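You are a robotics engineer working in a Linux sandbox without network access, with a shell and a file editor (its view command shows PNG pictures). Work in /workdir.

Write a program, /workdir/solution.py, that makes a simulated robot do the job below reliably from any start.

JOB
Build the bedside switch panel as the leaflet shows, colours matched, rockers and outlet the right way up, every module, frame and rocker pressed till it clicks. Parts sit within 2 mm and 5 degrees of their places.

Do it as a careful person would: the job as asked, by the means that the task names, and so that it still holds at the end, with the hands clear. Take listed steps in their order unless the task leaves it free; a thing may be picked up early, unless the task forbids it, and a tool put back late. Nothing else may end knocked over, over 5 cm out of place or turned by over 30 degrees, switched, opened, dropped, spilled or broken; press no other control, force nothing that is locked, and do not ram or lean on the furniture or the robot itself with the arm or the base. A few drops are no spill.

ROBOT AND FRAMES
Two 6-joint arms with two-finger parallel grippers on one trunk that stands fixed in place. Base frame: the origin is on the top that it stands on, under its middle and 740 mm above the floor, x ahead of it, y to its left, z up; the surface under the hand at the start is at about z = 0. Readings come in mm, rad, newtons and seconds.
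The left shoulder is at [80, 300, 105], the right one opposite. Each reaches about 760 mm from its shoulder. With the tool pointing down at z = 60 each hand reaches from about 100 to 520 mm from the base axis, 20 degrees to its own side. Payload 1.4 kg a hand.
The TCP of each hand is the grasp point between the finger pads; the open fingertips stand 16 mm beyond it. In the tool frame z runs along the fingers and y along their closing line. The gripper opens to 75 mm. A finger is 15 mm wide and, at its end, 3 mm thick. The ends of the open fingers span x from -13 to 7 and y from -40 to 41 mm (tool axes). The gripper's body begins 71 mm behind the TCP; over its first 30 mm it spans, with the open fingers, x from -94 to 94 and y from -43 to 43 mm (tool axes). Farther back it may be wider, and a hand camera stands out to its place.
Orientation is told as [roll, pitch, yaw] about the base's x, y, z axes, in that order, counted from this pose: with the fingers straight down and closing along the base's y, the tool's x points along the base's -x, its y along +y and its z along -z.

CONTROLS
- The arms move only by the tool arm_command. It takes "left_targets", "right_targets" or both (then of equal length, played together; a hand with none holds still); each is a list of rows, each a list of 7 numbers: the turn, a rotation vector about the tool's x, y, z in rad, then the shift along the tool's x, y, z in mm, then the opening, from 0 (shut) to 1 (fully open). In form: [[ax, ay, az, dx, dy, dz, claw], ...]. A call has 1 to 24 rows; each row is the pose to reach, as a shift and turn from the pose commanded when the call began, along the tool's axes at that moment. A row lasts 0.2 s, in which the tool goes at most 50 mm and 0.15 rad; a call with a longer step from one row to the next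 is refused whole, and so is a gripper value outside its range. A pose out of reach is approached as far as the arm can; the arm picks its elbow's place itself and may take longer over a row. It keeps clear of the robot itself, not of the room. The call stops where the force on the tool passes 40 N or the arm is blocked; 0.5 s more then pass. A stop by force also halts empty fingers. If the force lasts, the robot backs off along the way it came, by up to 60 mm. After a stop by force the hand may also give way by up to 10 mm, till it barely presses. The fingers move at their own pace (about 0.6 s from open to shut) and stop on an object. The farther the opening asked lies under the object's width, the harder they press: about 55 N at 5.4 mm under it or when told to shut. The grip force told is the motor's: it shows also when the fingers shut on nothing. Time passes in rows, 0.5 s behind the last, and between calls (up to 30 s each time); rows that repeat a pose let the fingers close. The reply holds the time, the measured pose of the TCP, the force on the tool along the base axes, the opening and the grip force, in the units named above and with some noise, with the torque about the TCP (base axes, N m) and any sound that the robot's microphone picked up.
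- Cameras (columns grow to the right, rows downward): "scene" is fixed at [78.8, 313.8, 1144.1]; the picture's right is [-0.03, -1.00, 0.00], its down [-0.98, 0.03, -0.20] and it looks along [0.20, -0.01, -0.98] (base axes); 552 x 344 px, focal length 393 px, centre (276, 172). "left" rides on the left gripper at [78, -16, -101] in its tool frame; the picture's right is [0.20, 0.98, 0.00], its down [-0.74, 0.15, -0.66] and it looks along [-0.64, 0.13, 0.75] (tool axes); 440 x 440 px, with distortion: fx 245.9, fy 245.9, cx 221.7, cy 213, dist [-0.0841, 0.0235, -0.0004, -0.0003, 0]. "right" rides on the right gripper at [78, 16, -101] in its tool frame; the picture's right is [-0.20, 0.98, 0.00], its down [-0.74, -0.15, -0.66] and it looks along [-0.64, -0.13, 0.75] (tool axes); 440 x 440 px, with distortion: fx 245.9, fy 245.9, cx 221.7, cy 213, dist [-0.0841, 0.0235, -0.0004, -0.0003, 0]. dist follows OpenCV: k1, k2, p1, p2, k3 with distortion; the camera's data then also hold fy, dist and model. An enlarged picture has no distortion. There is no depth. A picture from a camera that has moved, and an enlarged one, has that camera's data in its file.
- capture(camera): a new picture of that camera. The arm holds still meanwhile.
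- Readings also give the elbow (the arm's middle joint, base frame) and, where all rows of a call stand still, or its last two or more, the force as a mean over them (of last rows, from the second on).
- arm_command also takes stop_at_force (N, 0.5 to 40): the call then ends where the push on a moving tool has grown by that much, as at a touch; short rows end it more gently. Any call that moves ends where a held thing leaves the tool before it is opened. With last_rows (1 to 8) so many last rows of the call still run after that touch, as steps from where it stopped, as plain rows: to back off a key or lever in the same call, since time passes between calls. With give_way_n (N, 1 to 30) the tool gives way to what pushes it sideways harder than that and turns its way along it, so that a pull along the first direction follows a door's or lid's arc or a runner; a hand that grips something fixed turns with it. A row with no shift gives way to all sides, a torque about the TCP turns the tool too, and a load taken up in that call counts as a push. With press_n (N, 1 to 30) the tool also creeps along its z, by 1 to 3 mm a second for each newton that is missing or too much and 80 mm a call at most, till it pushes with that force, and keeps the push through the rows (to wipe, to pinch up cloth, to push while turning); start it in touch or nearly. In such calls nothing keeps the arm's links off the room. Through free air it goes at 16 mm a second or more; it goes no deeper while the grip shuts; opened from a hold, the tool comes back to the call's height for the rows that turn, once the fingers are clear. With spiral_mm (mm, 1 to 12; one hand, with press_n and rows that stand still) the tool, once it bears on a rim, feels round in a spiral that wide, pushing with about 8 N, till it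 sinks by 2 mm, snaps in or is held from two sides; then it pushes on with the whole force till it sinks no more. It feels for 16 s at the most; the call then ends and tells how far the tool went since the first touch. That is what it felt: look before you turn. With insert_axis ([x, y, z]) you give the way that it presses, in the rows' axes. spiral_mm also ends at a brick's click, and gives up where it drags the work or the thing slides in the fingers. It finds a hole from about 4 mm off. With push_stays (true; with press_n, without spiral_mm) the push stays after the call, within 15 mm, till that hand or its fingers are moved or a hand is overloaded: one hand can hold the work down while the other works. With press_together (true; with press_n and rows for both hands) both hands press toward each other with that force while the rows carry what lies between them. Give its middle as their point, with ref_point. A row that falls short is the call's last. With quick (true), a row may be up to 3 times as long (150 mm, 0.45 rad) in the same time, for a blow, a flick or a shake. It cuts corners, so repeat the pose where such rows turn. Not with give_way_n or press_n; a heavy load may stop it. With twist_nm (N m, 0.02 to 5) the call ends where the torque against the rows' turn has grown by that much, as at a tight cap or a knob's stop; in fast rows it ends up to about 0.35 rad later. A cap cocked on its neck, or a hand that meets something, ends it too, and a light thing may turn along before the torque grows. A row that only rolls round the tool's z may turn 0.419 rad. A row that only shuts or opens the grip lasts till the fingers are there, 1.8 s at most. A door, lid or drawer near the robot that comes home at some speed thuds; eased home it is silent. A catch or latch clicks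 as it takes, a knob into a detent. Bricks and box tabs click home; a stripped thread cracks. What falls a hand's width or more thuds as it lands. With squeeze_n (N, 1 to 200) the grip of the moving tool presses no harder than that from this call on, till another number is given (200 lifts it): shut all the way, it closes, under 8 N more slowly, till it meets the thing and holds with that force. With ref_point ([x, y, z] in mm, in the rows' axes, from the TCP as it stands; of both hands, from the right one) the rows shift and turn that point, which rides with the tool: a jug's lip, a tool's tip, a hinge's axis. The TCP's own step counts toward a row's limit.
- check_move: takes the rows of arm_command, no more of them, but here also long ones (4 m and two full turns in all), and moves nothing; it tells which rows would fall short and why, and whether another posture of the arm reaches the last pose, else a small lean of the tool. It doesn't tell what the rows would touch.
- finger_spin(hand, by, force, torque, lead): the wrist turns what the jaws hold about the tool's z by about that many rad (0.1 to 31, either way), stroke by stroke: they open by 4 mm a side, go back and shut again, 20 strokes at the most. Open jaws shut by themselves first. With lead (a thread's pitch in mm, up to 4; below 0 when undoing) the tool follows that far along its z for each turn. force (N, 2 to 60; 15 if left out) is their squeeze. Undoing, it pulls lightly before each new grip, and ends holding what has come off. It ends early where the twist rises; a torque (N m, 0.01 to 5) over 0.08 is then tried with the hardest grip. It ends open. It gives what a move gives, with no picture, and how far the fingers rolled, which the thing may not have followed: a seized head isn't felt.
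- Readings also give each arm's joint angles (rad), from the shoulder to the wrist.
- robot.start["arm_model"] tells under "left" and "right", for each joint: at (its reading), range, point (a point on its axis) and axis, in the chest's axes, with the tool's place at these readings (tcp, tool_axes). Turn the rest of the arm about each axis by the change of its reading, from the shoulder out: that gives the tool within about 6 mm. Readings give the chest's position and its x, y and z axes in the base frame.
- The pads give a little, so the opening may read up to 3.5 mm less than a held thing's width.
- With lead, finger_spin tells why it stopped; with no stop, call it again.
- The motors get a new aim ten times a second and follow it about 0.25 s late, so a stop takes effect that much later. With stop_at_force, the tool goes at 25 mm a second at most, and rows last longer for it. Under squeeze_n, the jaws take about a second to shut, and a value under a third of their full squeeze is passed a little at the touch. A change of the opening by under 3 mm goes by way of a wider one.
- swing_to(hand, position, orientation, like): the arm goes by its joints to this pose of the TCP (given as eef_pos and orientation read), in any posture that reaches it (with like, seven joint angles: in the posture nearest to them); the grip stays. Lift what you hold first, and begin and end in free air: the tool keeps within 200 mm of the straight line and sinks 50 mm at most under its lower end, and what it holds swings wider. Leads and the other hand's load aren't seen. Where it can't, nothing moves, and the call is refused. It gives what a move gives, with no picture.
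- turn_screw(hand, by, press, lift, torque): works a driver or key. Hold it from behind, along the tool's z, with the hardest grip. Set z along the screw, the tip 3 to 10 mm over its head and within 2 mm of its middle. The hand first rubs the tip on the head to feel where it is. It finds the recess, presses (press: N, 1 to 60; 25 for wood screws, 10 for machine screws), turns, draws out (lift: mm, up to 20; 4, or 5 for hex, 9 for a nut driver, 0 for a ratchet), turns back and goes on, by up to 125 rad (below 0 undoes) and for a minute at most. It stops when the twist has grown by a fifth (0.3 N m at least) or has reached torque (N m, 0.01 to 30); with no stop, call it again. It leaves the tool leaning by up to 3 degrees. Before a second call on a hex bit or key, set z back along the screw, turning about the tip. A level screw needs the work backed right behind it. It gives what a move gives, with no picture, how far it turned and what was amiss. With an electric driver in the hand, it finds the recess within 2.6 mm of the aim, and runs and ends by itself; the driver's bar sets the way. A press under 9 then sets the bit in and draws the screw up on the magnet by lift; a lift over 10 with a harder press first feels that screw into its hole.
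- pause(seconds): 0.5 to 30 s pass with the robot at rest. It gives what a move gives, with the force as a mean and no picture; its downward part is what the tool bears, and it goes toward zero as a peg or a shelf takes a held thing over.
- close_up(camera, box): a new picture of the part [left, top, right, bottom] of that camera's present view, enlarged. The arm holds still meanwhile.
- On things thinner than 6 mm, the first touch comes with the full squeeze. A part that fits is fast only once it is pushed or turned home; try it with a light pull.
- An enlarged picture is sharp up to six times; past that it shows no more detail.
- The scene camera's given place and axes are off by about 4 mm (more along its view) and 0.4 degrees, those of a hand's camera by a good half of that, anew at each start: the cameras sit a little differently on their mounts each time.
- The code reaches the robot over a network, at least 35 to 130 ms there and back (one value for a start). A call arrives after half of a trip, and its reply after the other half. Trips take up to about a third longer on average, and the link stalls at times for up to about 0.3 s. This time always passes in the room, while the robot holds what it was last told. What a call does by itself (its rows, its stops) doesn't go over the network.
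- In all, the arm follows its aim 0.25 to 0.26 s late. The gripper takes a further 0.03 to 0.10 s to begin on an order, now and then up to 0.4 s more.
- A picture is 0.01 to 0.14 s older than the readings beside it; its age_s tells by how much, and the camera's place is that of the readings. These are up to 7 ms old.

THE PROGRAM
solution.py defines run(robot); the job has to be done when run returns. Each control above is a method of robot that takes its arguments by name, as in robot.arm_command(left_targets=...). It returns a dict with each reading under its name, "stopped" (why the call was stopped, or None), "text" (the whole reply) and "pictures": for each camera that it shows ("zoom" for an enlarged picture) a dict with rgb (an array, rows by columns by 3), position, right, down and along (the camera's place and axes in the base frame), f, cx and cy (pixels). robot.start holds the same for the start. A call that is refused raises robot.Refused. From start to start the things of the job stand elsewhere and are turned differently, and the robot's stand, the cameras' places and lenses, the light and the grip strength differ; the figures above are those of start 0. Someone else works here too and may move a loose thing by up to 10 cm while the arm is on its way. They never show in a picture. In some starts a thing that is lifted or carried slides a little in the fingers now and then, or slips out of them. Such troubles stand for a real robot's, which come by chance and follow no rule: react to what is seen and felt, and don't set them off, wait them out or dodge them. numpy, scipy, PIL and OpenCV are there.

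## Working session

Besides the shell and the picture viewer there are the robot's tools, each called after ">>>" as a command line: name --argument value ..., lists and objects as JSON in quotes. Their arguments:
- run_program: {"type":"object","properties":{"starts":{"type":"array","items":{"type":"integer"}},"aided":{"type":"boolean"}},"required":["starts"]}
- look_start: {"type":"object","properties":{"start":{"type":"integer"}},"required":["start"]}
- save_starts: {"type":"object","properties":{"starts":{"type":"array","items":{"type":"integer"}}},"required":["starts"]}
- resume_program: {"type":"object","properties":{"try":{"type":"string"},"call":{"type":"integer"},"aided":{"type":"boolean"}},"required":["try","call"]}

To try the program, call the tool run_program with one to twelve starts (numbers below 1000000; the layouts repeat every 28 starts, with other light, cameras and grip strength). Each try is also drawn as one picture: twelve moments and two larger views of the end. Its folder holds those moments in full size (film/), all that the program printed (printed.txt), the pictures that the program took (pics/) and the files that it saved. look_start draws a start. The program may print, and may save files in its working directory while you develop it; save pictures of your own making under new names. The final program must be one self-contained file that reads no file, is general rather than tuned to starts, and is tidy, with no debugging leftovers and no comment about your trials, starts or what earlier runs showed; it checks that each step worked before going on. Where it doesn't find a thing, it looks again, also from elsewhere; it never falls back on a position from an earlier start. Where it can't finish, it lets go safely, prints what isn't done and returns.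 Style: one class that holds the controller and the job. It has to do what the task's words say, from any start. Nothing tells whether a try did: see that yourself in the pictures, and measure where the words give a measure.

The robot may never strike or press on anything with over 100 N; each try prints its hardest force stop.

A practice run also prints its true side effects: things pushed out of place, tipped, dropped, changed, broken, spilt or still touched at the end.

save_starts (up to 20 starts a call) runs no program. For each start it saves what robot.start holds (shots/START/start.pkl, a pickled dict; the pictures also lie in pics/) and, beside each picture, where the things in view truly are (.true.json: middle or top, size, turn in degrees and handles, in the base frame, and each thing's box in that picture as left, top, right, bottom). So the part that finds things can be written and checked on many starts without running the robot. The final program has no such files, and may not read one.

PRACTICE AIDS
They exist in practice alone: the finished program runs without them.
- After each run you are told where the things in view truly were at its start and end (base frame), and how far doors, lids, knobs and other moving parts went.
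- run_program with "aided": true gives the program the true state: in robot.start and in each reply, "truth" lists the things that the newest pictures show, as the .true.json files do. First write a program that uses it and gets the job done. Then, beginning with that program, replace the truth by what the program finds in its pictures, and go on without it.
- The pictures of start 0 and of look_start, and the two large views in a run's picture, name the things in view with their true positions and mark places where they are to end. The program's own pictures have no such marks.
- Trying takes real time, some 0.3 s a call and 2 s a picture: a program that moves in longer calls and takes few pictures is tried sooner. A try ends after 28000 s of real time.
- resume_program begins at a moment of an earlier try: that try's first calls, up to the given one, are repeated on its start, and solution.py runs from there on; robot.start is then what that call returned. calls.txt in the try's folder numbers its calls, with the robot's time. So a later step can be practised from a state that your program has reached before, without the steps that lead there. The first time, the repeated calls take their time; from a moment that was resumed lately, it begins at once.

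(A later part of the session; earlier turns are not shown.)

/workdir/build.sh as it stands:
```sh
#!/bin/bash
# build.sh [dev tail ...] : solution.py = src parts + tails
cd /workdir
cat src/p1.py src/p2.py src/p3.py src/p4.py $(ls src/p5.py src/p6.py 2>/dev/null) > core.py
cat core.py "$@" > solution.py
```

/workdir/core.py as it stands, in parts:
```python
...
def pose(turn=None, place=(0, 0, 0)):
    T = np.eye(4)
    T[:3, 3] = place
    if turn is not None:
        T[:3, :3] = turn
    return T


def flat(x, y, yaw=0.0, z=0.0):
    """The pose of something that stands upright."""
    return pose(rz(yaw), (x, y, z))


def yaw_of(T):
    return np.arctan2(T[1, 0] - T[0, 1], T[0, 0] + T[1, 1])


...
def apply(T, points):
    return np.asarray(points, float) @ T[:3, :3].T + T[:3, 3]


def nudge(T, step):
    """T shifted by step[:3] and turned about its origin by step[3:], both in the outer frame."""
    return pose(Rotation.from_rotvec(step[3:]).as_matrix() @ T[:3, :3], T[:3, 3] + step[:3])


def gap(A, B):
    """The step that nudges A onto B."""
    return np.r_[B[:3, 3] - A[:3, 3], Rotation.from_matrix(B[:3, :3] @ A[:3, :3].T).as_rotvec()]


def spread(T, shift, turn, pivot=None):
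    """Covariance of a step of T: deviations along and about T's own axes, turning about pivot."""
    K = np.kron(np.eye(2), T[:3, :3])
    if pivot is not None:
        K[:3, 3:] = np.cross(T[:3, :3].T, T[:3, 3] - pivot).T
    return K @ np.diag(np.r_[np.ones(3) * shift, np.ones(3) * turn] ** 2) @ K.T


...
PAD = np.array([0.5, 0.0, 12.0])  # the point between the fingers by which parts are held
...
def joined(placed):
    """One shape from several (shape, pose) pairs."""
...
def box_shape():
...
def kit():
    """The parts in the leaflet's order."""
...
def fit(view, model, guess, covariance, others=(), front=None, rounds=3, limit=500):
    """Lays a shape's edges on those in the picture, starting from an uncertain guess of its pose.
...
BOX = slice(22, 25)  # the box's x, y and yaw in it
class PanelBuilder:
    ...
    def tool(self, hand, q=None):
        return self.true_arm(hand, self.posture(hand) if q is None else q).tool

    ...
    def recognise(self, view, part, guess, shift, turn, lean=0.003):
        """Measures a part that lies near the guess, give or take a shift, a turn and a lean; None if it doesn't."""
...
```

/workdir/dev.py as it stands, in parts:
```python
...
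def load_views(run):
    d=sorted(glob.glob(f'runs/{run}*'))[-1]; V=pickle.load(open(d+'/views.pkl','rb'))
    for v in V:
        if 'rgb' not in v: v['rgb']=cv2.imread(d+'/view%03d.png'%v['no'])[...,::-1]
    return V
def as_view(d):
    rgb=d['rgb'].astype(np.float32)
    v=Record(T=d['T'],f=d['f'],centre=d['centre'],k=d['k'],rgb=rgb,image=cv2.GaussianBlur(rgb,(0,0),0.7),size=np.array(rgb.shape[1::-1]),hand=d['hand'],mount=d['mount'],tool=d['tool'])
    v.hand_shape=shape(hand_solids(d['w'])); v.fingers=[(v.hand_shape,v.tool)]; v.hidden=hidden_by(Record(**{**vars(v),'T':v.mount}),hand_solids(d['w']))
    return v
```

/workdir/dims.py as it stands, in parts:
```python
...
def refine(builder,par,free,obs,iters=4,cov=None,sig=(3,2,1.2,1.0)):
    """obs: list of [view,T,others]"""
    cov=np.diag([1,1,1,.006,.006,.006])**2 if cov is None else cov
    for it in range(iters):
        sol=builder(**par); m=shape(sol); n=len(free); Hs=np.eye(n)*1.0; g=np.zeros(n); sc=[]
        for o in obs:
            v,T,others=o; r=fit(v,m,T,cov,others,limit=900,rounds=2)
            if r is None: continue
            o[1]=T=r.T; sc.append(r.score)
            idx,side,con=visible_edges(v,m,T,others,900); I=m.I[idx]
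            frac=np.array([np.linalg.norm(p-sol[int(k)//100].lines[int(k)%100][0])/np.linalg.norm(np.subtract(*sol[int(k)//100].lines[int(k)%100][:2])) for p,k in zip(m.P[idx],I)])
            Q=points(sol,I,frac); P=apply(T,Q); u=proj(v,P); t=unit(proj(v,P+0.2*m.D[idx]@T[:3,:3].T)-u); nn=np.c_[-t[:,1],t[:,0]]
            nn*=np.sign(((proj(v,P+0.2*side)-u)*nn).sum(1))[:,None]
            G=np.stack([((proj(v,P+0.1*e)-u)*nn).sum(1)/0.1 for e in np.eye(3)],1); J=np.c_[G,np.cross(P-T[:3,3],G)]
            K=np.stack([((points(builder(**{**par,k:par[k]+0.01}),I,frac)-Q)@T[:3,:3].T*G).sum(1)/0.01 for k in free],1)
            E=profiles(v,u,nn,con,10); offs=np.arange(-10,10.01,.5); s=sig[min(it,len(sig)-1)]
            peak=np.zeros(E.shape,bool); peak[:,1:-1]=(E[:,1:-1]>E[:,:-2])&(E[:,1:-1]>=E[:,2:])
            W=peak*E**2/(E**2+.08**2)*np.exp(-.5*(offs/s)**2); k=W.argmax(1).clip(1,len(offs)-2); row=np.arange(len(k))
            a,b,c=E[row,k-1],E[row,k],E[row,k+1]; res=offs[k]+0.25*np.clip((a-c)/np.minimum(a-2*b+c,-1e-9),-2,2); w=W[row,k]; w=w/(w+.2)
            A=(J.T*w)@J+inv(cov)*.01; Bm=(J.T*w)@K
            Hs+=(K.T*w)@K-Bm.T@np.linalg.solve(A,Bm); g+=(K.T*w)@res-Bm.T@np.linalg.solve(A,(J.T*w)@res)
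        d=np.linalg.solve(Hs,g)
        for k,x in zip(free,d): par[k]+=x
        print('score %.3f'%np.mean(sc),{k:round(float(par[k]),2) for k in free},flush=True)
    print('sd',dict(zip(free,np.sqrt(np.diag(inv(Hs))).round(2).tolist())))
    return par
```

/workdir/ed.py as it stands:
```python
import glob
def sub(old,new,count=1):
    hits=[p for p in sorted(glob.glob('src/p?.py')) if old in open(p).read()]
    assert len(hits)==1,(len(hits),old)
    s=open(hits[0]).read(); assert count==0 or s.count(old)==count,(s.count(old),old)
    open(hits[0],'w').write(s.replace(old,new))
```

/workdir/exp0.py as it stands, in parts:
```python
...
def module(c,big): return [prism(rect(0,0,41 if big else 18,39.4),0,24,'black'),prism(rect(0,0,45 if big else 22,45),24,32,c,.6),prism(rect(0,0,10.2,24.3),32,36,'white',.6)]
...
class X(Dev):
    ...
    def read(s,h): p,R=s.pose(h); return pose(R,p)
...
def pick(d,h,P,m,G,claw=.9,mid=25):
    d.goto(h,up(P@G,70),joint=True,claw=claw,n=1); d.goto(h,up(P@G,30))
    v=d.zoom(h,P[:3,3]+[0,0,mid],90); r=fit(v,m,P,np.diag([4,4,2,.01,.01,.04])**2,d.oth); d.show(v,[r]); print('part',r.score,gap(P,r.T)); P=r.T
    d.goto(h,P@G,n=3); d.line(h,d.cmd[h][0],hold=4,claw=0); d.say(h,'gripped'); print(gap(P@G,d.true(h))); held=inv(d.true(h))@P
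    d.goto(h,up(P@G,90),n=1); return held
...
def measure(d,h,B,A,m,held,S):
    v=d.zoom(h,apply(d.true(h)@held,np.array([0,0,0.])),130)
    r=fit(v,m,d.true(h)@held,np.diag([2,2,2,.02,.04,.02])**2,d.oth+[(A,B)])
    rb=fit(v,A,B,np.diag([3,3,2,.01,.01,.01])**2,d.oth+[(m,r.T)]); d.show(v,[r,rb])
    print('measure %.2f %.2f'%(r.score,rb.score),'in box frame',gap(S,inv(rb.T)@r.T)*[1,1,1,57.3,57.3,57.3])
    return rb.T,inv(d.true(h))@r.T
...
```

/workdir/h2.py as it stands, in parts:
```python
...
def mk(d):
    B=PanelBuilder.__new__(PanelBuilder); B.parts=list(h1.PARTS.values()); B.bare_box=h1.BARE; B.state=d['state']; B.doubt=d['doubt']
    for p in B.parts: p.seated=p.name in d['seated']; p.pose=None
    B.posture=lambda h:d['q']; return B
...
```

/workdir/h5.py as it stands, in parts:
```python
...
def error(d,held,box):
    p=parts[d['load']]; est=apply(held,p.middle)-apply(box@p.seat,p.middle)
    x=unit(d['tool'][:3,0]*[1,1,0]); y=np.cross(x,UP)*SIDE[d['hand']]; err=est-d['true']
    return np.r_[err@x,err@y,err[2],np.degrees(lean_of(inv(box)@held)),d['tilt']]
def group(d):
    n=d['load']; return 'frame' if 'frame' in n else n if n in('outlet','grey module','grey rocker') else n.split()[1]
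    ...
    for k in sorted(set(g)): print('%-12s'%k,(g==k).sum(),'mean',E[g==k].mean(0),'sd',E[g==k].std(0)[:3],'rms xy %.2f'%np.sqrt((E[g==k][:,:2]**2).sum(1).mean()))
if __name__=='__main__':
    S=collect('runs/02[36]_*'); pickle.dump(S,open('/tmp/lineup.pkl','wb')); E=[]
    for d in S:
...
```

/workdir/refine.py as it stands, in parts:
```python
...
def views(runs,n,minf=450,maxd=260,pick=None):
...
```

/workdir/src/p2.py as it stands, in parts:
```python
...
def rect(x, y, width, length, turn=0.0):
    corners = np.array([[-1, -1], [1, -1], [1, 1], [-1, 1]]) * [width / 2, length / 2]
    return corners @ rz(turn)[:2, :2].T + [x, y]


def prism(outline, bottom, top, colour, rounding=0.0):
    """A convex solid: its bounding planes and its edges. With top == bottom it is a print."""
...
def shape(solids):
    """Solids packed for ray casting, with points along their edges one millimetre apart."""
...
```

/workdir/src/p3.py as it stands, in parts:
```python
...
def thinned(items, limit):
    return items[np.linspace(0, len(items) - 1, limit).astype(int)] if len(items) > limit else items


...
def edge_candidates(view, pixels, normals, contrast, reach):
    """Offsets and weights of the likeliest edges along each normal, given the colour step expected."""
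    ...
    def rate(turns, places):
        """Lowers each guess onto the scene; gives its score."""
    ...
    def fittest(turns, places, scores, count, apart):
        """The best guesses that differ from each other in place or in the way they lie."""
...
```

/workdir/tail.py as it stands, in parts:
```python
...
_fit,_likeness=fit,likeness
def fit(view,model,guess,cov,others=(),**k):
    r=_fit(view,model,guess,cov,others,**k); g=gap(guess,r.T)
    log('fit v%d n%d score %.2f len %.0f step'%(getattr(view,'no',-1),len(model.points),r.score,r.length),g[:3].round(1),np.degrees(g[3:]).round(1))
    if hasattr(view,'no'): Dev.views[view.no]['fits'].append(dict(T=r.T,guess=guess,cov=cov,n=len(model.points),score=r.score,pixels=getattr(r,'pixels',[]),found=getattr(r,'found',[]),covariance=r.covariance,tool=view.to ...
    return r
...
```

```bash
cd /workdir && cat > h6.py <<'E'
"""replay of sight_load on logged episodes, judged at line_up views"""
from dev import *
import core, h5
from multiprocessing import Pool
def build():
    L={(d['run'],d['no']):d for d in pickle.load(open('/tmp/lineup.pkl','rb'))}; EP=[]
    for run in sorted({r for r,_ in L}):
        V=pickle.load(open(run+'/views.pkl','rb')); prev=None
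        for d in V:
            if d['load'] and d['fits'] and d['fits'][0]['n']<5000 and abs(d['fits'][0]['cov'][3,3]-.0003)<.00015:
                if prev is None or prev['load']!=d['load']: EP.append(dict(name=d['load'],taken=inv(d['tool'])@d['fits'][0]['guess'],views=[]))
                e=L.get((run,d['no'])) or dict(d,run=run,true=None)
                e=dict(e); e['box']=d['fits'][-1]['T'] if d['fits'][-1]['n']>9000 else flat(*d['state'][BOX]); e['fits']=None
                if 'rgb' not in e: e['rgb']=cv2.imread(run+'/view%03d.png'%d['no'])[...,::-1]
                EP[-1]['views'].append(e)
            prev=d
    EP=[e for e in EP if any(v['true'] is not None for v in e['views'])]
    pickle.dump(EP,open('/tmp/ep.pkl','wb')); print(len(EP))
parts={p.name:p for p in kit()}; bare=box_shape()
def replay(ep,shape=None,logic=None):
    p=parts[ep['name']]; taken=ep['taken']; out=[]; shape=shape or p.shape
    for d in ep['views']:
        v=as_view(d); panel=joined([(bare,np.eye(4))]+[(parts[n].shape,parts[n].seat) for n in d['seated']])
        def attempt(step,shift,turn):
            T=v.tool@pose(place=PAD)@nudge(pose(),np.r_[0,0,0,step])@pose(place=-PAD)@taken
            return core.fit(v,shape,T,spread(pose(v.tool[:3,:3],T[:3,3]),shift,turn,apply(v.tool,PAD)),v.fingers+[(panel,d['box'])],limit=300)
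        if logic is None and d['true'] is None: continue
        seen=attempt((0,0,0),(1.5,1,1.5),(.015,.02,.015)); slid=False; tight=seen.score
        if logic: seen,slid=logic(seen,attempt)
        if slid: taken=inv(v.tool)@seen.T
        if d['true'] is not None: out.append((dict(load=d['load'],run=d['run'],no=d['no'],tight=tight,score=seen.score,slid=slid),h5.error(d,seen.T,d['box'])))
    return out
def summary(res):
    res=[r for x in res for r in x]; E=np.array([e for _,e in res]); g=np.array([h5.group(d) for d,_ in res]); sc=np.array([d['score'] for d,_ in res])
    for k in sorted(set(g)):
        e=E[g==k]; print('%-12s'%k,len(e),'med',np.median(e[:,:3],0),'sd',e[:,:3].std(0),'xy rms %.2f >1.5: %d'%(np.sqrt((e[:,:2]**2).sum(1).mean()),(norm(e[:,:2],axis=1)>1.5).sum()),'tilt err %.1f'%np.sqrt(((e[:,3]-e[:,4])**2).mean()),'score %.3f'%sc[g==k].mean())
    return res
if __name__=='__main__': build()
E
export OMP_NUM_THREADS=1; python3 h6.py; cat > a.py <<'E'
from h6 import *
EP=pickle.load(open('/tmp/ep.pkl','rb'))
t=time.time()
with Pool(2) as P: summary(P.map(replay,EP))
print(time.time()-t)
E
python3 a.py
```

```text
257
frame        147 med [ 0.07  0.02 -0.19] sd [0.53 0.46 0.48] xy rms 0.71 >1.5: 0 tilt err 0.7 score 0.524
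grey module  38 med [-0.6  -0.   -0.88] sd [0.42 0.38 0.63] xy rms 0.84 >1.5: 1 tilt err 0.5 score 0.615
grey rocker  47 med [-0.52  0.18 -1.28] sd [0.84 0.46 0.72] xy rms 1.06 >1.5: 6 tilt err 2.0 score 0.557
module       181 med [-0.39 -0.1  -0.81] sd [0.61 0.5  0.63] xy rms 0.92 >1.5: 14 tilt err 0.6 score 0.611
outlet       34 med [-0.63  0.16 -0.97] sd [1.6  0.51 2.93] xy rms 1.70 >1.5: 9 tilt err 0.9 score 0.570
rocker       184 med [-0.52  0.13 -1.84] sd [0.96 0.49 1.12] xy rms 1.17 >1.5: 30 tilt err 1.3 score 0.493
86.70664477348328
```

```bash
cd /workdir && python3 - <<'E'
from ed import sub
sub('''    strength = np.maximum(np.abs(light) * np.where(contrary, 0.15, 1 - 0.6 * trust) + 2 * trust * hue, 0)
    sharp = np.maximum(strength - 0.5 * cv2.blur(strength, (17, 1)), 0)[:, 1:-1]
''','''    strength = np.maximum(np.abs(light) * np.where(contrary, 0.15, 1 - 0.6 * trust) + 2 * trust * hue, 0)
    sharp = np.maximum(strength - 0.5 * cv2.blur(strength, (17, 1)), 0)[:, 1:-1]
    sharp *= np.exp(-(1 - trust) * (norm(change - light[..., None], axis=2)[:, 1:-1] / HUE) ** 2)
''')
sub("def edge_candidates(","HUE = 0.2\n\n\ndef edge_candidates(")
E
./build.sh tail.py; cat > a.py <<'E'
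from h6 import *
EP=[e for e in pickle.load(open('/tmp/ep.pkl','rb')) if 'rocker' in e['name']]
for h in (0.3,0.15):
    core.HUE=h; print(h)
    with Pool(2) as P: summary(P.map(replay,EP))
E
export OMP_NUM_THREADS=1; python3 a.py
```

```text
0.3
grey rocker  47 med [-0.52  0.18 -1.27] sd [0.84 0.47 0.72] xy rms 1.06 >1.5: 6 tilt err 2.0 score 0.556
rocker       184 med [-0.49  0.13 -1.77] sd [0.98 0.49 1.1 ] xy rms 1.17 >1.5: 28 tilt err 1.1 score 0.486
0.15
grey rocker  47 med [-0.51  0.17 -1.27] sd [0.85 0.47 0.72] xy rms 1.07 >1.5: 6 tilt err 2.0 score 0.552
rocker       184 med [-0.52  0.14 -1.79] sd [1.02 0.49 1.06] xy rms 1.19 >1.5: 26 tilt err 1.1 score 0.475
```

```bash
cd /workdir && cat > h7.py <<'E'
"""coordinate search of a part's dims by the mean tight-fit score"""
from h6 import *
EP=pickle.load(open('/tmp/ep.pkl','rb'))
def rocker(name,P):
    c=name.split()[0]; w=P['w']+(23 if c=='grey' else 0)
    return shape([prism(rect(0,0,w,P['L']),0,P['H'],'cream',P['r']),prism(rect(0,P['py'],w-P['pm'],P['pl']),P['H']+P['hp'],P['H']+P['hp'],c),prism(rect(0,0,11.3,24.8),-.05,-.05,'white')])
def one(a):
    (i,j),make,P=a; ep=EP[i]; d=ep['views'][j]; v=as_view(d); T=v.tool@ep['taken']
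    panel=joined([(bare,np.eye(4))]+[(parts[n].shape,parts[n].seat) for n in d['seated']])
    r=core.fit(v,make(ep['name'],P),T,spread(pose(v.tool[:3,:3],T[:3,3]),(1.5,1,1.5),(.015,.02,.015),apply(v.tool,PAD)),v.fingers+([(panel,d['box'])] if j else []),limit=300)
    return r.score
def search(make,P,steps,pick,passes=2):
    items=[(i,j) for i,e in enumerate(EP) if pick(e['name']) for j in (0,len(e['views'])-1)][:140]
    with Pool(2) as pool:
        ev=lambda P:np.mean(pool.map(one,[(it,make,P) for it in items]))
        best=ev(P); print(len(items),'%.4f'%best)
        for n in range(passes):
            for k,s in steps.items():
                for sign in (1,-1):
                    moved=False
                    while True:
                        Q={**P,k:round(P[k]+sign*s/(n+1),3)}
                        if k in('r','hp') and Q[k]<0: break
                        sc=ev(Q)
                        if sc<=best+.0005: break
                        best,P,moved=sc,Q,True
                    if moved: break
            print('%.4f'%best,P,flush=True)
if __name__=='__main__':
    core.HUE=.2
    search(rocker,dict(w=22,L=44,H=10,r=.4,py=9.9,pm=3,pl=21.5,hp=.55),dict(r=.6,hp=.4,pm=.4,w=.4,H=.5,pl=.4,py=.2),lambda n:'rocker' in n and 'grey' not in n)
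E
export OMP_NUM_THREADS=1; time python3 h7.py
```

```text
140 0.4820
0.5771 {'w': 21.6, 'L': 44, 'H': 9.5, 'r': 1.6, 'py': 9.7, 'pm': 3.4, 'pl': 21.1, 'hp': 0.15}
Still running in the background as job /tmp/bash_jobs.1000/5921595b1ee9 (pid 7252).
```

```bash
cat /tmp/bash_jobs.1000/5921595b1ee9/stdout /tmp/bash_jobs.1000/5921595b1ee9/stderr; cd /workdir; cat > a.py <<'E'
from h7 import *
import ast
core.HUE=.2
P=ast.literal_eval(open('/tmp/bash_jobs.1000/5921595b1ee9/stdout').read().strip().split('\n')[-1][7:])
R=[e for e in EP if 'rocker' in e['name']]
def go(e): return replay(e,rocker(e['name'],P))
with Pool(2) as pool: summary(pool.map(go,R))
E
export OMP_NUM_THREADS=1; python3 a.py
```

```text
140 0.4820
0.5771 {'w': 21.6, 'L': 44, 'H': 9.5, 'r': 1.6, 'py': 9.7, 'pm': 3.4, 'pl': 21.1, 'hp': 0.15}
0.5875 {'w': 21.6, 'L': 44, 'H': 9.25, 'r': 1.3, 'py': 9.8, 'pm': 3.2, 'pl': 21.1, 'hp': 0.15}

real	12m48.985s
user	18m32.040s
sys	2m12.831s
grey rocker  47 med [ 1.13 -0.01  1.14] sd [0.63 0.46 0.4 ] xy rms 1.42 >1.5: 14 tilt err 0.7 score 0.553
rocker       184 med [ 1.36 -0.09  1.29] sd [0.54 0.48 0.61] xy rms 1.52 >1.5: 84 tilt err 0.8 score 0.565
```

```bash
cd /workdir && python3 - <<'E'
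s=open('h7.py').read()
s=s[:s.index("def one(a):")]+'''def module(name,P):
    c=name.split()[0]; w=P['w']+(23 if c=='grey' else 0)
    return shape([prism(rect(0,0,P['bw']+w-P['w'],P['bl']),P['z0'],24,'black',P['rb']),prism(rect(0,0,w,P['L']),P['z1'],32,c,P['r']),prism(rect(0,0,P['nw'],P['nl']),32,P['z3'],'white',P['rn'])])
def outlet(name,P):
    slots=((6.35,11,0),(-6.35,11,0),(0,-2,0),(7,-13,.525),(-7,-13,-.525))
    return shape([prism(rect(0,0,P['bw'],P['bl']),P['z0'],24,'black',P['rb']),prism(rect(0,0,P['L'],P['L']),P['z1'],37,'cream',P['r'])]+[prism(rect(x*P['k'],y*P['k'],P['sw'],7,t),37,37,'black') for x,y,t in slots])
C={}
def one(a):
    (i,j),make,P=a; ep=EP[i]; d=ep['views'][j]
    if (i,j) not in C: C[i,j]=as_view(d),joined([(bare,np.eye(4))]+[(parts[n].shape,parts[n].seat) for n in d['seated']]),None
    v,panel,last=C[i,j]; T=v.tool@ep['taken']
    if last is None: last=core.fit(v,make(ep['name'],P),T,spread(pose(v.tool[:3,:3],T[:3,3]),(2.5,1,2.5),(.015,.02,.015),apply(v.tool,PAD)),v.fingers+([(panel,d['box'])] if j else []),limit=300).T; C[i,j]=v,panel,last
    T=pose(T[:3,:3],last[:3,3])
    return core.fit(v,make(ep['name'],P),T,spread(pose(v.tool[:3,:3],T[:3,3]),(1.2,.6,1.2),(.01,.01,.01),apply(v.tool,PAD)),v.fingers+([(panel,d['box'])] if j else []),limit=200,rounds=2).score
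def search(make,P,steps,pick,passes=2,count=60):
    items=list(thinned(np.array([(i,j) for i,e in enumerate(EP) if pick(e['name']) for j in (0,len(e['views'])-1)]),count))
    ev=lambda P:np.mean([one((tuple(it),make,P)) for it in items])
    best=ev(P); print(make.__name__,len(items),'%.4f'%best)
    for n in range(passes):
        for k,s in steps.items():
            for sign in (1,-1):
                moved=False
                while True:
                    Q={**P,k:round(P[k]+sign*s/(n+1),3)}
                    if k in('r','hp','rb','rn') and Q[k]<0: break
                    sc=ev(Q)
                    if sc<=best+.001: break
                    best,P,moved=sc,Q,True
                if moved: break
        print('%.4f'%best,P,flush=True)
if __name__=='__main__':
    core.HUE=.2
    M=dict(w=22,L=45,r=.6,bw=18,bl=39.4,z0=0,z1=24,z3=36,nw=10.2,nl=24.3,rn=.6,rb=0)
    if sys.argv[1]=='a':
        search(module,M,dict(r=.5,w=.3,rb=.5,bw=.4,bl=.4,z0=.5,z1=.4,z3=.4,nw=.3,nl=.3,rn=.5),lambda n:'module' in n and 'grey' not in n)
    else:
        search(rocker,dict(w=21.95,L=44.7,H=9.4,r=1.3,py=9.95,pm=3.25,pl=21.4,hp=.15),dict(pm=.4,w=.3,H=.4,pl=.3,py=.2),lambda n:n=='grey rocker',count=36)
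        search(module,M,dict(r=.5,w=.3,rb=.5,bw=.4,bl=.4,z0=.5,z1=.4,z3=.4,nw=.3,nl=.3,rn=.5),lambda n:n=='grey module',count=36)
        search(outlet,dict(L=45,r=.6,bw=41,bl=39.4,z0=0,z1=24,rb=0,k=1,sw=2),dict(r=.5,k=.015,sw=.3,bw=.4,bl=.4,z0=.5,z1=.4,rb=.5),lambda n:n=='outlet',count=36)
'''
open('h7.py','w').write(s)
E
export OMP_NUM_THREADS=1; time (python3 h7.py a > /tmp/a.txt & python3 h7.py b > /tmp/b.txt; wait); cat /tmp/a.txt /tmp/b.txt
```

```text
module 60 0.6003
0.6146 {'w': 22, 'L': 45, 'r': 0.6, 'bw': 17.6, 'bl': 39.4, 'z0': 0, 'z1': 23.6, 'z3': 35.6, 'nw': 10.5, 'nl': 24.6, 'rn': 0.6, 'rb': 0}
0.6172 {'w': 22, 'L': 45, 'r': 0.6, 'bw': 17.6, 'bl': 39.4, 'z0': 0, 'z1': 23.6, 'z3': 35.6, 'nw': 10.5, 'nl': 24.6, 'rn': 0.85, 'rb': 0}
rocker 34 0.5760
0.6034 {'w': 21.95, 'L': 44.7, 'H': 9.0, 'r': 1.3, 'py': 9.95, 'pm': 2.85, 'pl': 21.7, 'hp': 0.15}
0.6092 {'w': 21.95, 'L': 44.7, 'H': 8.8, 'r': 1.3, 'py': 9.95, 'pm': 3.05, 'pl': 21.7, 'hp': 0.15}
module 32 0.6121
0.6208 {'w': 22, 'L': 45, 'r': 0.6, 'bw': 18, 'bl': 39.4, 'z0': 0, 'z1': 24, 'z3': 35.6, 'nw': 10.2, 'nl': 24.3, 'rn': 0.6, 'rb': 0}
0.6208 {'w': 22, 'L': 45, 'r': 0.6, 'bw': 18, 'bl': 39.4, 'z0': 0, 'z1': 24, 'z3': 35.6, 'nw': 10.2, 'nl': 24.3, 'rn': 0.6, 'rb': 0}
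outlet 32 0.6013
0.6411 {'L': 45, 'r': 1.1, 'bw': 40.6, 'bl': 39.0, 'z0': 1.0, 'z1': 24.4, 'rb': 0, 'k': 1, 'sw': 2}
0.6426 {'L': 45, 'r': 1.1, 'bw': 40.6, 'bl': 39.0, 'z0': 1.25, 'z1': 24.4, 'rb': 0, 'k': 1, 'sw': 2}
real	9m22.441s
user	12m43.394s
sys	1m1.110s
```

```bash
cd /workdir && python3 - <<'E'
from ed import sub
sub('''    return shape([prism(rect(0, 0, width - 4, 39.4), 0, 24, "black"),
                  prism(rect(0, 0, width, 45), 24, 32, colour, 0.6),
                  prism(rect(0, 0, 10.2, 24.3), 32, 36, "white", 0.6)])''','''    return shape([prism(rect(0, 0, width - 4.4, 39.1), 0.3, 23.8, "black"),
                  prism(rect(0, 0, width - 0.3, 44.65), 23.8, 32, colour, 0.6),
                  prism(rect(0, 0, 10.3, 24.3), 32, 35.6, "white", 0.7)])''')
sub('''    return shape([prism(rect(0, 0, 41, 39.4), 0, 24, "black"), prism(rect(0, 0, 45, 45), 24, 37, "cream", 0.6)]
''','''    return shape([prism(rect(0, 0, 40.4, 38.9), 1, 24.4, "black"),
                  prism(rect(0, 0, 44.8, 44.8), 24.4, 37, "cream", 1.1)]
''')
sub('''    return shape([prism(rect(0, 0, width, 44), 0, 10, "cream", 0.4),
                  prism(rect(0, 9.9, width - 3, 21.5), 10.55, 10.55, colour),
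                  prism(rect(0, 0, 11.3, 24.8), -0.05, -0.05, "white")])''','''    return shape([prism(rect(0, 0, width - 0.1, 44.7), 0.5, 9.7, "cream", 1.3),
                  prism(rect(0, 9.95, width - 3.25, 21.5), 9.85, 9.85, colour),
                  prism(rect(0, 0, 11.3, 24.8), 0.45, 0.45, "white")])''')
E
./build.sh tail.py; cat > a.py <<'E'
from h6 import *
EP=pickle.load(open('/tmp/ep.pkl','rb'))
with Pool(2) as P: summary(P.map(replay,EP))
core.HUE=100
with Pool(2) as P: summary(P.map(replay,EP))
E
export OMP_NUM_THREADS=1; python3 a.py
```

```text
frame        147 med [ 0.07  0.03 -0.19] sd [0.53 0.46 0.48] xy rms 0.71 >1.5: 0 tilt err 0.7 score 0.517
grey module  38 med [-0.04 -0.09  0.  ] sd [0.42 0.39 0.62] xy rms 0.57 >1.5: 0 tilt err 0.5 score 0.610
grey rocker  47 med [ 0.38  0.08 -0.15] sd [0.68 0.45 0.44] xy rms 0.87 >1.5: 3 tilt err 0.5 score 0.570
module       181 med [ 0.32 -0.23  0.14] sd [0.54 0.5  0.59] xy rms 0.84 >1.5: 4 tilt err 0.6 score 0.623
outlet       34 med [ 0.7  -0.01  0.47] sd [1.21 0.5  2.11] xy rms 1.65 >1.5: 5 tilt err 0.9 score 0.603
rocker       184 med [ 0.49 -0.   -0.2 ] sd [0.46 0.49 0.62] xy rms 0.84 >1.5: 7 tilt err 0.7 score 0.572
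frame        147 med [ 0.07  0.02 -0.19] sd [0.53 0.46 0.48] xy rms 0.71 >1.5: 0 tilt err 0.7 score 0.524
grey module  38 med [-0.04 -0.09  0.  ] sd [0.42 0.39 0.62] xy rms 0.57 >1.5: 0 tilt err 0.5 score 0.613
grey rocker  47 med [ 0.39  0.08 -0.15] sd [0.68 0.45 0.44] xy rms 0.86 >1.5: 2 tilt err 0.5 score 0.572
module       181 med [ 0.32 -0.22  0.14] sd [0.55 0.5  0.6 ] xy rms 0.85 >1.5: 4 tilt err 0.6 score 0.631
outlet       34 med [ 0.7  -0.01  0.48] sd [1.21 0.5  2.11] xy rms 1.65 >1.5: 5 tilt err 0.9 score 0.608
rocker       184 med [ 0.46  0.03 -0.21] sd [0.46 0.49 0.6 ] xy rms 0.81 >1.5: 4 tilt err 0.7 score 0.588
```

```bash
cd /workdir && python3 - <<'E'
from ed import sub
sub('''    sharp *= np.exp(-(1 - trust) * (norm(change - light[..., None], axis=2)[:, 1:-1] / HUE) ** 2)
''','')
sub("HUE = 0.2\n\n\n","")
sub('rect(0, 0, width - 4.4, 39.1), 0.3','rect(0, 0, width - 4.3, 39.2), 0.3')
sub('rect(0, 0, width - 0.3, 44.65)','rect(0, 0, 0.994 * width, 44.8)')
sub('rect(0, 0, 40.4, 38.9), 1,','rect(0, 0, 40.7, 39.1), 1,')
sub('rect(0, 0, 44.8, 44.8)','rect(0, 0, 45.1, 45.1)')
sub('rect(0, 0, width - 0.1, 44.7), 0.5, 9.7','rect(0, 0, width, 44.9), 0, 9.25')
sub('rect(0, 9.95, width - 3.25, 21.5), 9.85, 9.85','rect(0, 10, width - 3.15, 21.6), 9.4, 9.4')
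sub('0.45, 0.45, "white"','-0.05, -0.05, "white"')
E
./build.sh tail.py; cat > a.py <<'E'
from h6 import *
EP=pickle.load(open('/tmp/ep.pkl','rb'))
def logic(seen,attempt):
    best=seen
    for step in ((0, 0, 0), (0, 0, 0.2), (0, 0, -0.2), (0, 0.3, 0), (0, -0.3, 0)):
        if best.score<.5 or not any(step):
            s=attempt(step,(6,1,5),(.03,.12,.07))
            if s.score>max(seen.score+.06,best.score): best=s
    if best is not seen: print('slid %.2f %.2f'%(seen.score,best.score),gap(seen.T,best.T)[:3].round(1),np.degrees(gap(seen.T,best.T)[3:]).round(),flush=True)
    return best,best is not seen
def go(e): return replay(e,logic=logic)
with Pool(2) as P: res=summary(P.map(go,EP))
for d,e in res:
    if norm(e[:2])>1.7 or abs(e[3]-e[4])>3: print(d['run'][5:],d['no'],d['load'],'%.2f %.2f'%(d['tight'],d['score']),d['slid'],e)
E
export OMP_NUM_THREADS=1; time python3 a.py
```

```text
slid 0.31 0.64 [-3.  -2.4 -8.2] [ 2.  3. -1.]
slid 0.46 0.55 [ 0.2 -0.6 -0.5] [-0. -0.  1.]
slid 0.54 0.73 [ 0.1 -0.6 -0.1] [-9. -1. -0.]
frame        147 med [ 0.07  0.02 -0.19] sd [0.53 0.46 0.48] xy rms 0.71 >1.5: 0 tilt err 0.7 score 0.524
grey module  38 med [-0.18 -0.07 -0.13] sd [0.42 0.39 0.61] xy rms 0.59 >1.5: 0 tilt err 0.5 score 0.615
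grey rocker  47 med [ 0.09  0.13 -0.12] sd [0.49 0.46 0.47] xy rms 0.68 >1.5: 0 tilt err 0.5 score 0.577
module       181 med [ 0.09 -0.19 -0.16] sd [0.55 0.5  0.62] xy rms 0.77 >1.5: 1 tilt err 0.6 score 0.632
outlet       34 med [ 0.31 -0.03 -0.12] sd [0.51 0.54 0.41] xy rms 0.80 >1.5: 0 tilt err 0.7 score 0.643
rocker       184 med [ 0.11  0.09 -0.22] sd [0.45 0.49 0.61] xy rms 0.68 >1.5: 0 tilt err 0.6 score 0.589
real	4m44.465s
user	8m14.507s
sys	0m48.986s
```

```bash
cd /workdir && python3 - <<'E'
from ed import sub
sub('(width, 44, 10), 10,','(width, 44, 10), 9.5,')
E
./build.sh; awk 'length>120{print FILENAME": "FNR": "$0}' src/p?.py; python3 -m pyflakes core.py 2>&1 | head
```

```text
src/p3.py: 256:     strange = cv2.morphologyEx(((evidence.max(axis=0) > 1) | hidden).astype(np.float32), cv2.MORPH_CLOSE, np.ones((3, 3)))
src/p3.py: 273:     return [pose(R, place - R @ part.middle) for R, place in zip(*fittest(turns, places, rate(turns, places), count, 15))]
src/p5.py: 114:             own = spread(pose(place=T[:3, 3]), (shift, shift, 0.3 + 30 * lean), (tilt, tilt, turn), apply(T, part.middle))
python3.13: No module named pyflakes
```

```bash
cd /workdir && python3 - <<'E'
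from ed import sub
sub('''    strange = cv2.morphologyEx(((evidence.max(axis=0) > 1) | hidden).astype(np.float32), cv2.MORPH_CLOSE, np.ones((3, 3)))
''','''    strange = ((evidence.max(axis=0) > 1) | hidden).astype(np.float32)
    strange = cv2.morphologyEx(strange, cv2.MORPH_CLOSE, np.ones((3, 3)))
''')
sub('''    return [pose(R, place - R @ part.middle) for R, place in zip(*fittest(turns, places, rate(turns, places), count, 15))]''','''    turns, places = fittest(turns, places, rate(turns, places), count, 15)
    return [pose(R, place - R @ part.middle) for R, place in zip(turns, places)]''')
sub('''            own = spread(pose(place=T[:3, 3]), (shift, shift, 0.3 + 30 * lean), (tilt, tilt, turn), apply(T, part.middle))
''','''            shifts, turns = (shift, shift, 0.3 + 30 * lean), (tilt, tilt, turn)
            own = spread(pose(place=T[:3, 3]), shifts, turns, apply(T, part.middle))
''')
sub("def fit(view, model, guess, covariance, others=(), front=None,","def fit(view, model, guess, covariance, others=(), front=None,")
E
sed -i 's/^def fit(view,model,guess,cov,others=(),\*\*k):/def fit(view,model,guess,cov,others=(),front=None,**k):/; s/r=_fit(view,model,guess,cov,others,\*\*k)/r=_fit(view,model,guess,cov,others,front,**k)/' tail.py; ./build.sh tail.py; cat h2.py | head -40; cat stats.py
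```

```text
"""offline: hunt-like recognise on logged close views of tumbled parts: error of centre and tilt"""
from dev import *
import re, multiprocessing as mp, h1
def mk(d):
    B=PanelBuilder.__new__(PanelBuilder); B.parts=list(h1.PARTS.values()); B.bare_box=h1.BARE; B.state=d['state']; B.doubt=d['doubt']
    for p in B.parts: p.seated=p.name in d['seated']; p.pose=None
    B.posture=lambda h:d['q']; return B
def cases(run):
    out=[]
    for f in sorted(glob.glob(f'runs/{run}*/dev.txt')):
        L=open(f).read().split('\n'); V=None; name=None
        for i,l in enumerate(L):
            m=re.search(r' take (.*)',l)
            if not m or 'frame' in m[1]: continue
            n=next((re.search(r'look v(\d+)',x) for x in L[i:i+14] if 'look v' in x),None)
            if not n: continue
            V=V or load_views(f[5:-8]); d=V[int(n[1])]; t=d['truth'].get(m[1])
            if t and t['tilt']>3 and d['fits'] and d['f']>300 and d['fits'][0]['n']<5000: out.append((f[5:-8],d,m[1],t))
    return out
def one(c):
    run,d,name,t=c; B=mk(d); p=h1.PARTS[name]; g=d['fits'][0]['guess']; s=B.recognise(as_view(d),p,g,5,.12,.1)
    tl=lambda T:np.degrees(np.arccos(np.clip(T[2,2],-1,1)))
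    if s is None: return run,d['no'],name,t['tilt'],None
    return run,d['no'],name,t['tilt'],'guess %.0f old %.0f new %.0f'%(tl(g),tl(d['fits'][0]['T']),tl(s.seen)),'merit %.2f'%s.merit,(apply(s.seen,p.middle)-t['centre']).round(),abs(tl(d['fits'][0]['T'])-t['tilt']),abs(tl(s.seen)-t['tilt'])
if __name__=='__main__':
    cs=[c for r in sys.argv[1:] for c in cases(r)]
    with mp.Pool(2) as P: R=P.map(one,cs)
    for r in R:
        if r[-1] is None or max(r[-2:])>7: print(*r[:7])
    E=np.array([r[-2:] for r in R if r[-1] is not None]); print(len(R),'tilt err old/new',E.mean(0),np.median(E,0))
import re,sys,glob,collections,numpy as np
np.set_printoptions(precision=1,suppress=True,linewidth=170)
S=collections.defaultdict(list)
for f in sorted(glob.glob(f'runs/{sys.argv[1]}*/dev.txt')):
    kind=None; n=0; L=open(f).read().split('\n')
    for i,l in enumerate(L):
        m=re.search(r' take (.*)',l)
        if m: name=m[1]; kind='module' if 'module' in name or 'outlet' in name else 'frame' if 'frame' in name else 'rocker'
        if ' insert ' in l: n=0
        if ' line_up ' in l:
            n+=1
            if n>1: print(f[5:-8],l[:12],name,'line_up no',n)
        m=re.search(r'held off \[(.*)\] \[(.*)\]',l)
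        if m: S['held '+kind].append(np.array((m[1]+' '+m[2]).split(),float))
        m=re.search(r'stroke to h (\S+) F (\S+): at \[(.*?)\]',l)
        if m and m[2] in('3.0','22.0','30.0','24.0'): S['stroke %s h%s F%s'%(kind,m[1],m[2])].append(np.array(m[3].split(),float))
        m=re.search(r'recognise .* (\d\.\d\d) .*err (\S+) (\S+) (\S+)deg',l)
        if m and kind: S['hover '+kind].append(np.array([10*float(m[1]),*m.groups()[1:]],float))
        if '!' in l and "{'heard': 'snap'}" not in l and 'stops so far' not in l: print(f[5:-8],l[:150])
for k in sorted(S):
    a=np.array(S[k]); print(k,len(a),'mean',a.mean(0),'min',a.min(0),'max',a.max(0))
```

```bash
cd /workdir && cat > a.py <<'E'
from h2 import *
def cases():
    out=[]
    for f in sorted(glob.glob('runs/026*/dev.txt')):
        L=open(f).read().split('\n'); V=load_views(f[5:-8]); no=None; k=0
        for l in L:
            m=re.search(r'look v(\d+)',l)
            if m: no=int(m[1]); k=0
            m=re.search(r'recognise (\w+ rocker|\w+ module|outlet) (\d\.\d\d) \((\S+) (\S+) (\S+) (\S+)deg up 1.00',l)
            if m and V[no]['f']>300 and float(m[5])<15 and not V[no]['load']:
                g=min(V[no]['fits'],key=lambda x:norm(x['T'][:2,3]-[float(m[3]),float(m[4])])+100*(x['n']>5000))['guess']
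                out.append((f[5:-8],V[no],m[1],float(m[2]),flat(*g[:2,3],yaw_of(g))))
    return out
def one(c):
    run,d,name,old,g=c; B=mk(d); s=B.recognise(as_view(d),h1.PARTS[name],g,4,.15)
    return name.split()[-1],d['T'][2,3]>250,old,s.merit if s else 0,run,d['no']
with mp.Pool(2) as P: R=P.map(one,cases())
for k in ('rocker','module','outlet'):
  for far in (0,1):
    a=np.array([r[2:4] for r in R if r[0]==k and r[1]==far]); print(k,far,len(a),np.percentile(a[:,0],[0,10,50]),np.percentile(a[:,1],[0,10,50]))
print([r for r in R if r[3]<r[2]-.25])
E
export OMP_NUM_THREADS=1; time python3 a.py
```

```text
rocker 0 80 [1.59 1.76 1.97] [1.65 1.8  1.98]
rocker 1 61 [1.34 1.79 2.02] [0. 0. 0.]
module 0 75 [1.49 1.74 1.98] [1.58 1.78 2.04]
module 1 61 [1.81 1.87 2.  ] [0.   0.   2.03]
outlet 0 16 [1.71 1.79 1.94] [1.77 1.93 2.12]
outlet 1 14 [2.01 2.02 2.25] [0.   0.   1.04]
[('outlet', np.True_, 2.01, 0, '026_start56', 5), ('module', np.True_, 2.13, 0, '026_start57', 4), ('rocker', np.True_, 2.25, 0, '026_start57', 5), ('module', np.True_, 2.06, 0, '026_start57', 9), ('rocker', np.True_, 2.41, 0, '026_start57', 15), ('outlet', np.True_, 2.01, 0, '026_start58', 6), ('rocker', np.True_, 1.99, 0, '026_start58', 6), ('module', np.True_, 2.06, 0, '026_start58', 10), ('rocker', np.True_, 2.23, 0, '026_start58', 16), ('rocker', np.True_, 1.79, 0, '026_start58', 16), ('rocker', np.True_, 1.75, 0, '026_start59', 6), ('rocker', np.True_, 2.06, 0, '026_start59', 6), ('module', np.True_, 1.88, 0, '026_start59', 10), ('outlet', np.True_, 2.1, 0, '026_start59', 12), ('module', np.True_, 1.92, 0, '026_start60', 4), ('module', np.True_, 2.12, 0, '026_start60', 5), ('rocker', np.True_, 1.75, 0, '026_start60', 6), ('rocker', np.True_, 1.76, 0, '026_start60', 6), ('rocker', np.True_, 1.34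, 0, '026_start60', 12), ('module', np.True_, 1.94, 0, '026_start61', 4), ('rocker', np.True_, 1.93, 0, '026_start61', 6), ('module', np.True_, 1.89, 0, '026_start61', 9), ('outlet', np.True_, 2.25, 0, '026_start61', 9), ('rocker', np.True_, 1.98, 0, '026_start61', 13), ('rocker', np.True_, 1.88, 0, '026_start62', 12), ('rocker', np.True_, 1.88, 0, '026_start62', 19), ('rocker', np.True_, 1.82, 0, '026_start62', 19), ('rocker', np.True_, 2.03, 0, '026_start62', 19), ('rocker', np.True_, 1.57, 0, '026_start62', 19), ('module', np.True_, 2.11, 0, '026_start62', 22), ('module', np.True_, 1.99, 0, '026_start63', 4), ('rocker', np.True_, 2.09, 0, '026_start63', 5), ('outlet', np.True_, 2.39, 0, '026_start63', 10), ('outlet', np.True_, 2.32, 0, '026_start63', 10), ('rocker', np.True_, 2.34, 0, '026_start63', 15), ('rocker', np.True_, 2.26, 0, '026_start64', 4), ('rocker', np.True_, 2.03, 0, '026_start64', 13), ('module', np.True_, 2.17, 0, '026_start65', 4), ('rocker', np.True_, 2.17, 0, '026_start65', 5), ('rocker', np.True_, 2.06, np.float64(1.6643777630619851), '026_start65', 12), ('rocker', np.True_, 1.91, 0, '026_start66', 5), ('rocker', np.True_, 1.96, 0, '026_start66', 5), ('rocker', np.True_, 2.03, 0, '026_start66', 5), ('rocker', np.True_, 1.81, 0, '026_start66', 5), ('rocker', np.True_, 1.99, 0, '026_start66', 5), ('module', np.True_, 2.21, 0, '026_start66', 11), ('rocker', np.True_, 1.93, 0, '026_start67', 6), ('rocker', np.True_, 2.06, 0, '026_start67', 6), ('rocker', np.True_, 2.04, 0, '026_start67', 6), ('module', np.True_, 1.96, 0, '026_start67', 10), ('outlet', np.True_, 2.22, 0, '026_start67', 12), ('rocker', np.True_, 2.05, 0, '026_start67', 13), ('rocker', np.True_, 1.84, 0, '026_start67', 13)]
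real	0m41.635s
user	1m5.749s
sys	0m1.351s
```

```bash
cd /workdir && python3 - <<'E'
s=open('a.py').read()
s=s.replace("flat(*g[:2,3],yaw_of(g))","flat(float(m[3])+2,float(m[4])-2,np.radians(float(m[6])+4))").replace("print([r for r in R if r[3]<r[2]-.25])","print([r for r in R if r[3]<r[2]-.25][:8])")
open('a.py','w').write(s)
E
export OMP_NUM_THREADS=1; time python3 a.py
```

```text
rocker 0 80 [1.59 1.76 1.97] [1.65 1.79 1.97]
rocker 1 61 [1.34 1.79 2.02] [0.   0.   1.87]
module 0 75 [1.49 1.74 1.98] [1.58 1.78 2.04]
module 1 61 [1.81 1.87 2.  ] [0.   0.   2.05]
outlet 0 16 [1.71 1.79 1.94] [1.77 1.88 2.12]
outlet 1 14 [2.01 2.02 2.25] [0.   0.   1.03]
[('outlet', np.True_, 2.01, 0, '026_start56', 5), ('module', np.True_, 2.13, 0, '026_start57', 4), ('rocker', np.True_, 2.25, 0, '026_start57', 5), ('module', np.True_, 2.06, 0, '026_start57', 9), ('outlet', np.True_, 2.01, 0, '026_start58', 6), ('rocker', np.True_, 1.99, 0, '026_start58', 6), ('module', np.True_, 2.06, 0, '026_start58', 10), ('rocker', np.True_, 1.75, 0, '026_start59', 6)]
real	0m30.153s
user	0m47.227s
sys	0m0.966s
```

```bash
cd /workdir && sed -i "s/r'look v(\\\\d+)'/r'fit v(\\\\d+)'/" a.py; export OMP_NUM_THREADS=1; python3 a.py
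```

```text
rocker 0 80 [1.59 1.76 1.97] [1.65 1.79 1.97]
rocker 1 61 [1.34 1.79 2.02] [0.   1.76 1.98]
module 0 75 [1.49 1.74 1.98] [1.58 1.78 2.04]
module 1 61 [1.81 1.87 2.  ] [1.86 1.93 2.06]
outlet 0 16 [1.71 1.79 1.94] [1.77 1.88 2.12]
outlet 1 14 [2.01 2.02 2.25] [2.06 2.11 2.25]
[('rocker', np.True_, 1.53, 0, '026_start59', 17), ('rocker', np.True_, 1.34, 0, '026_start60', 11)]
```

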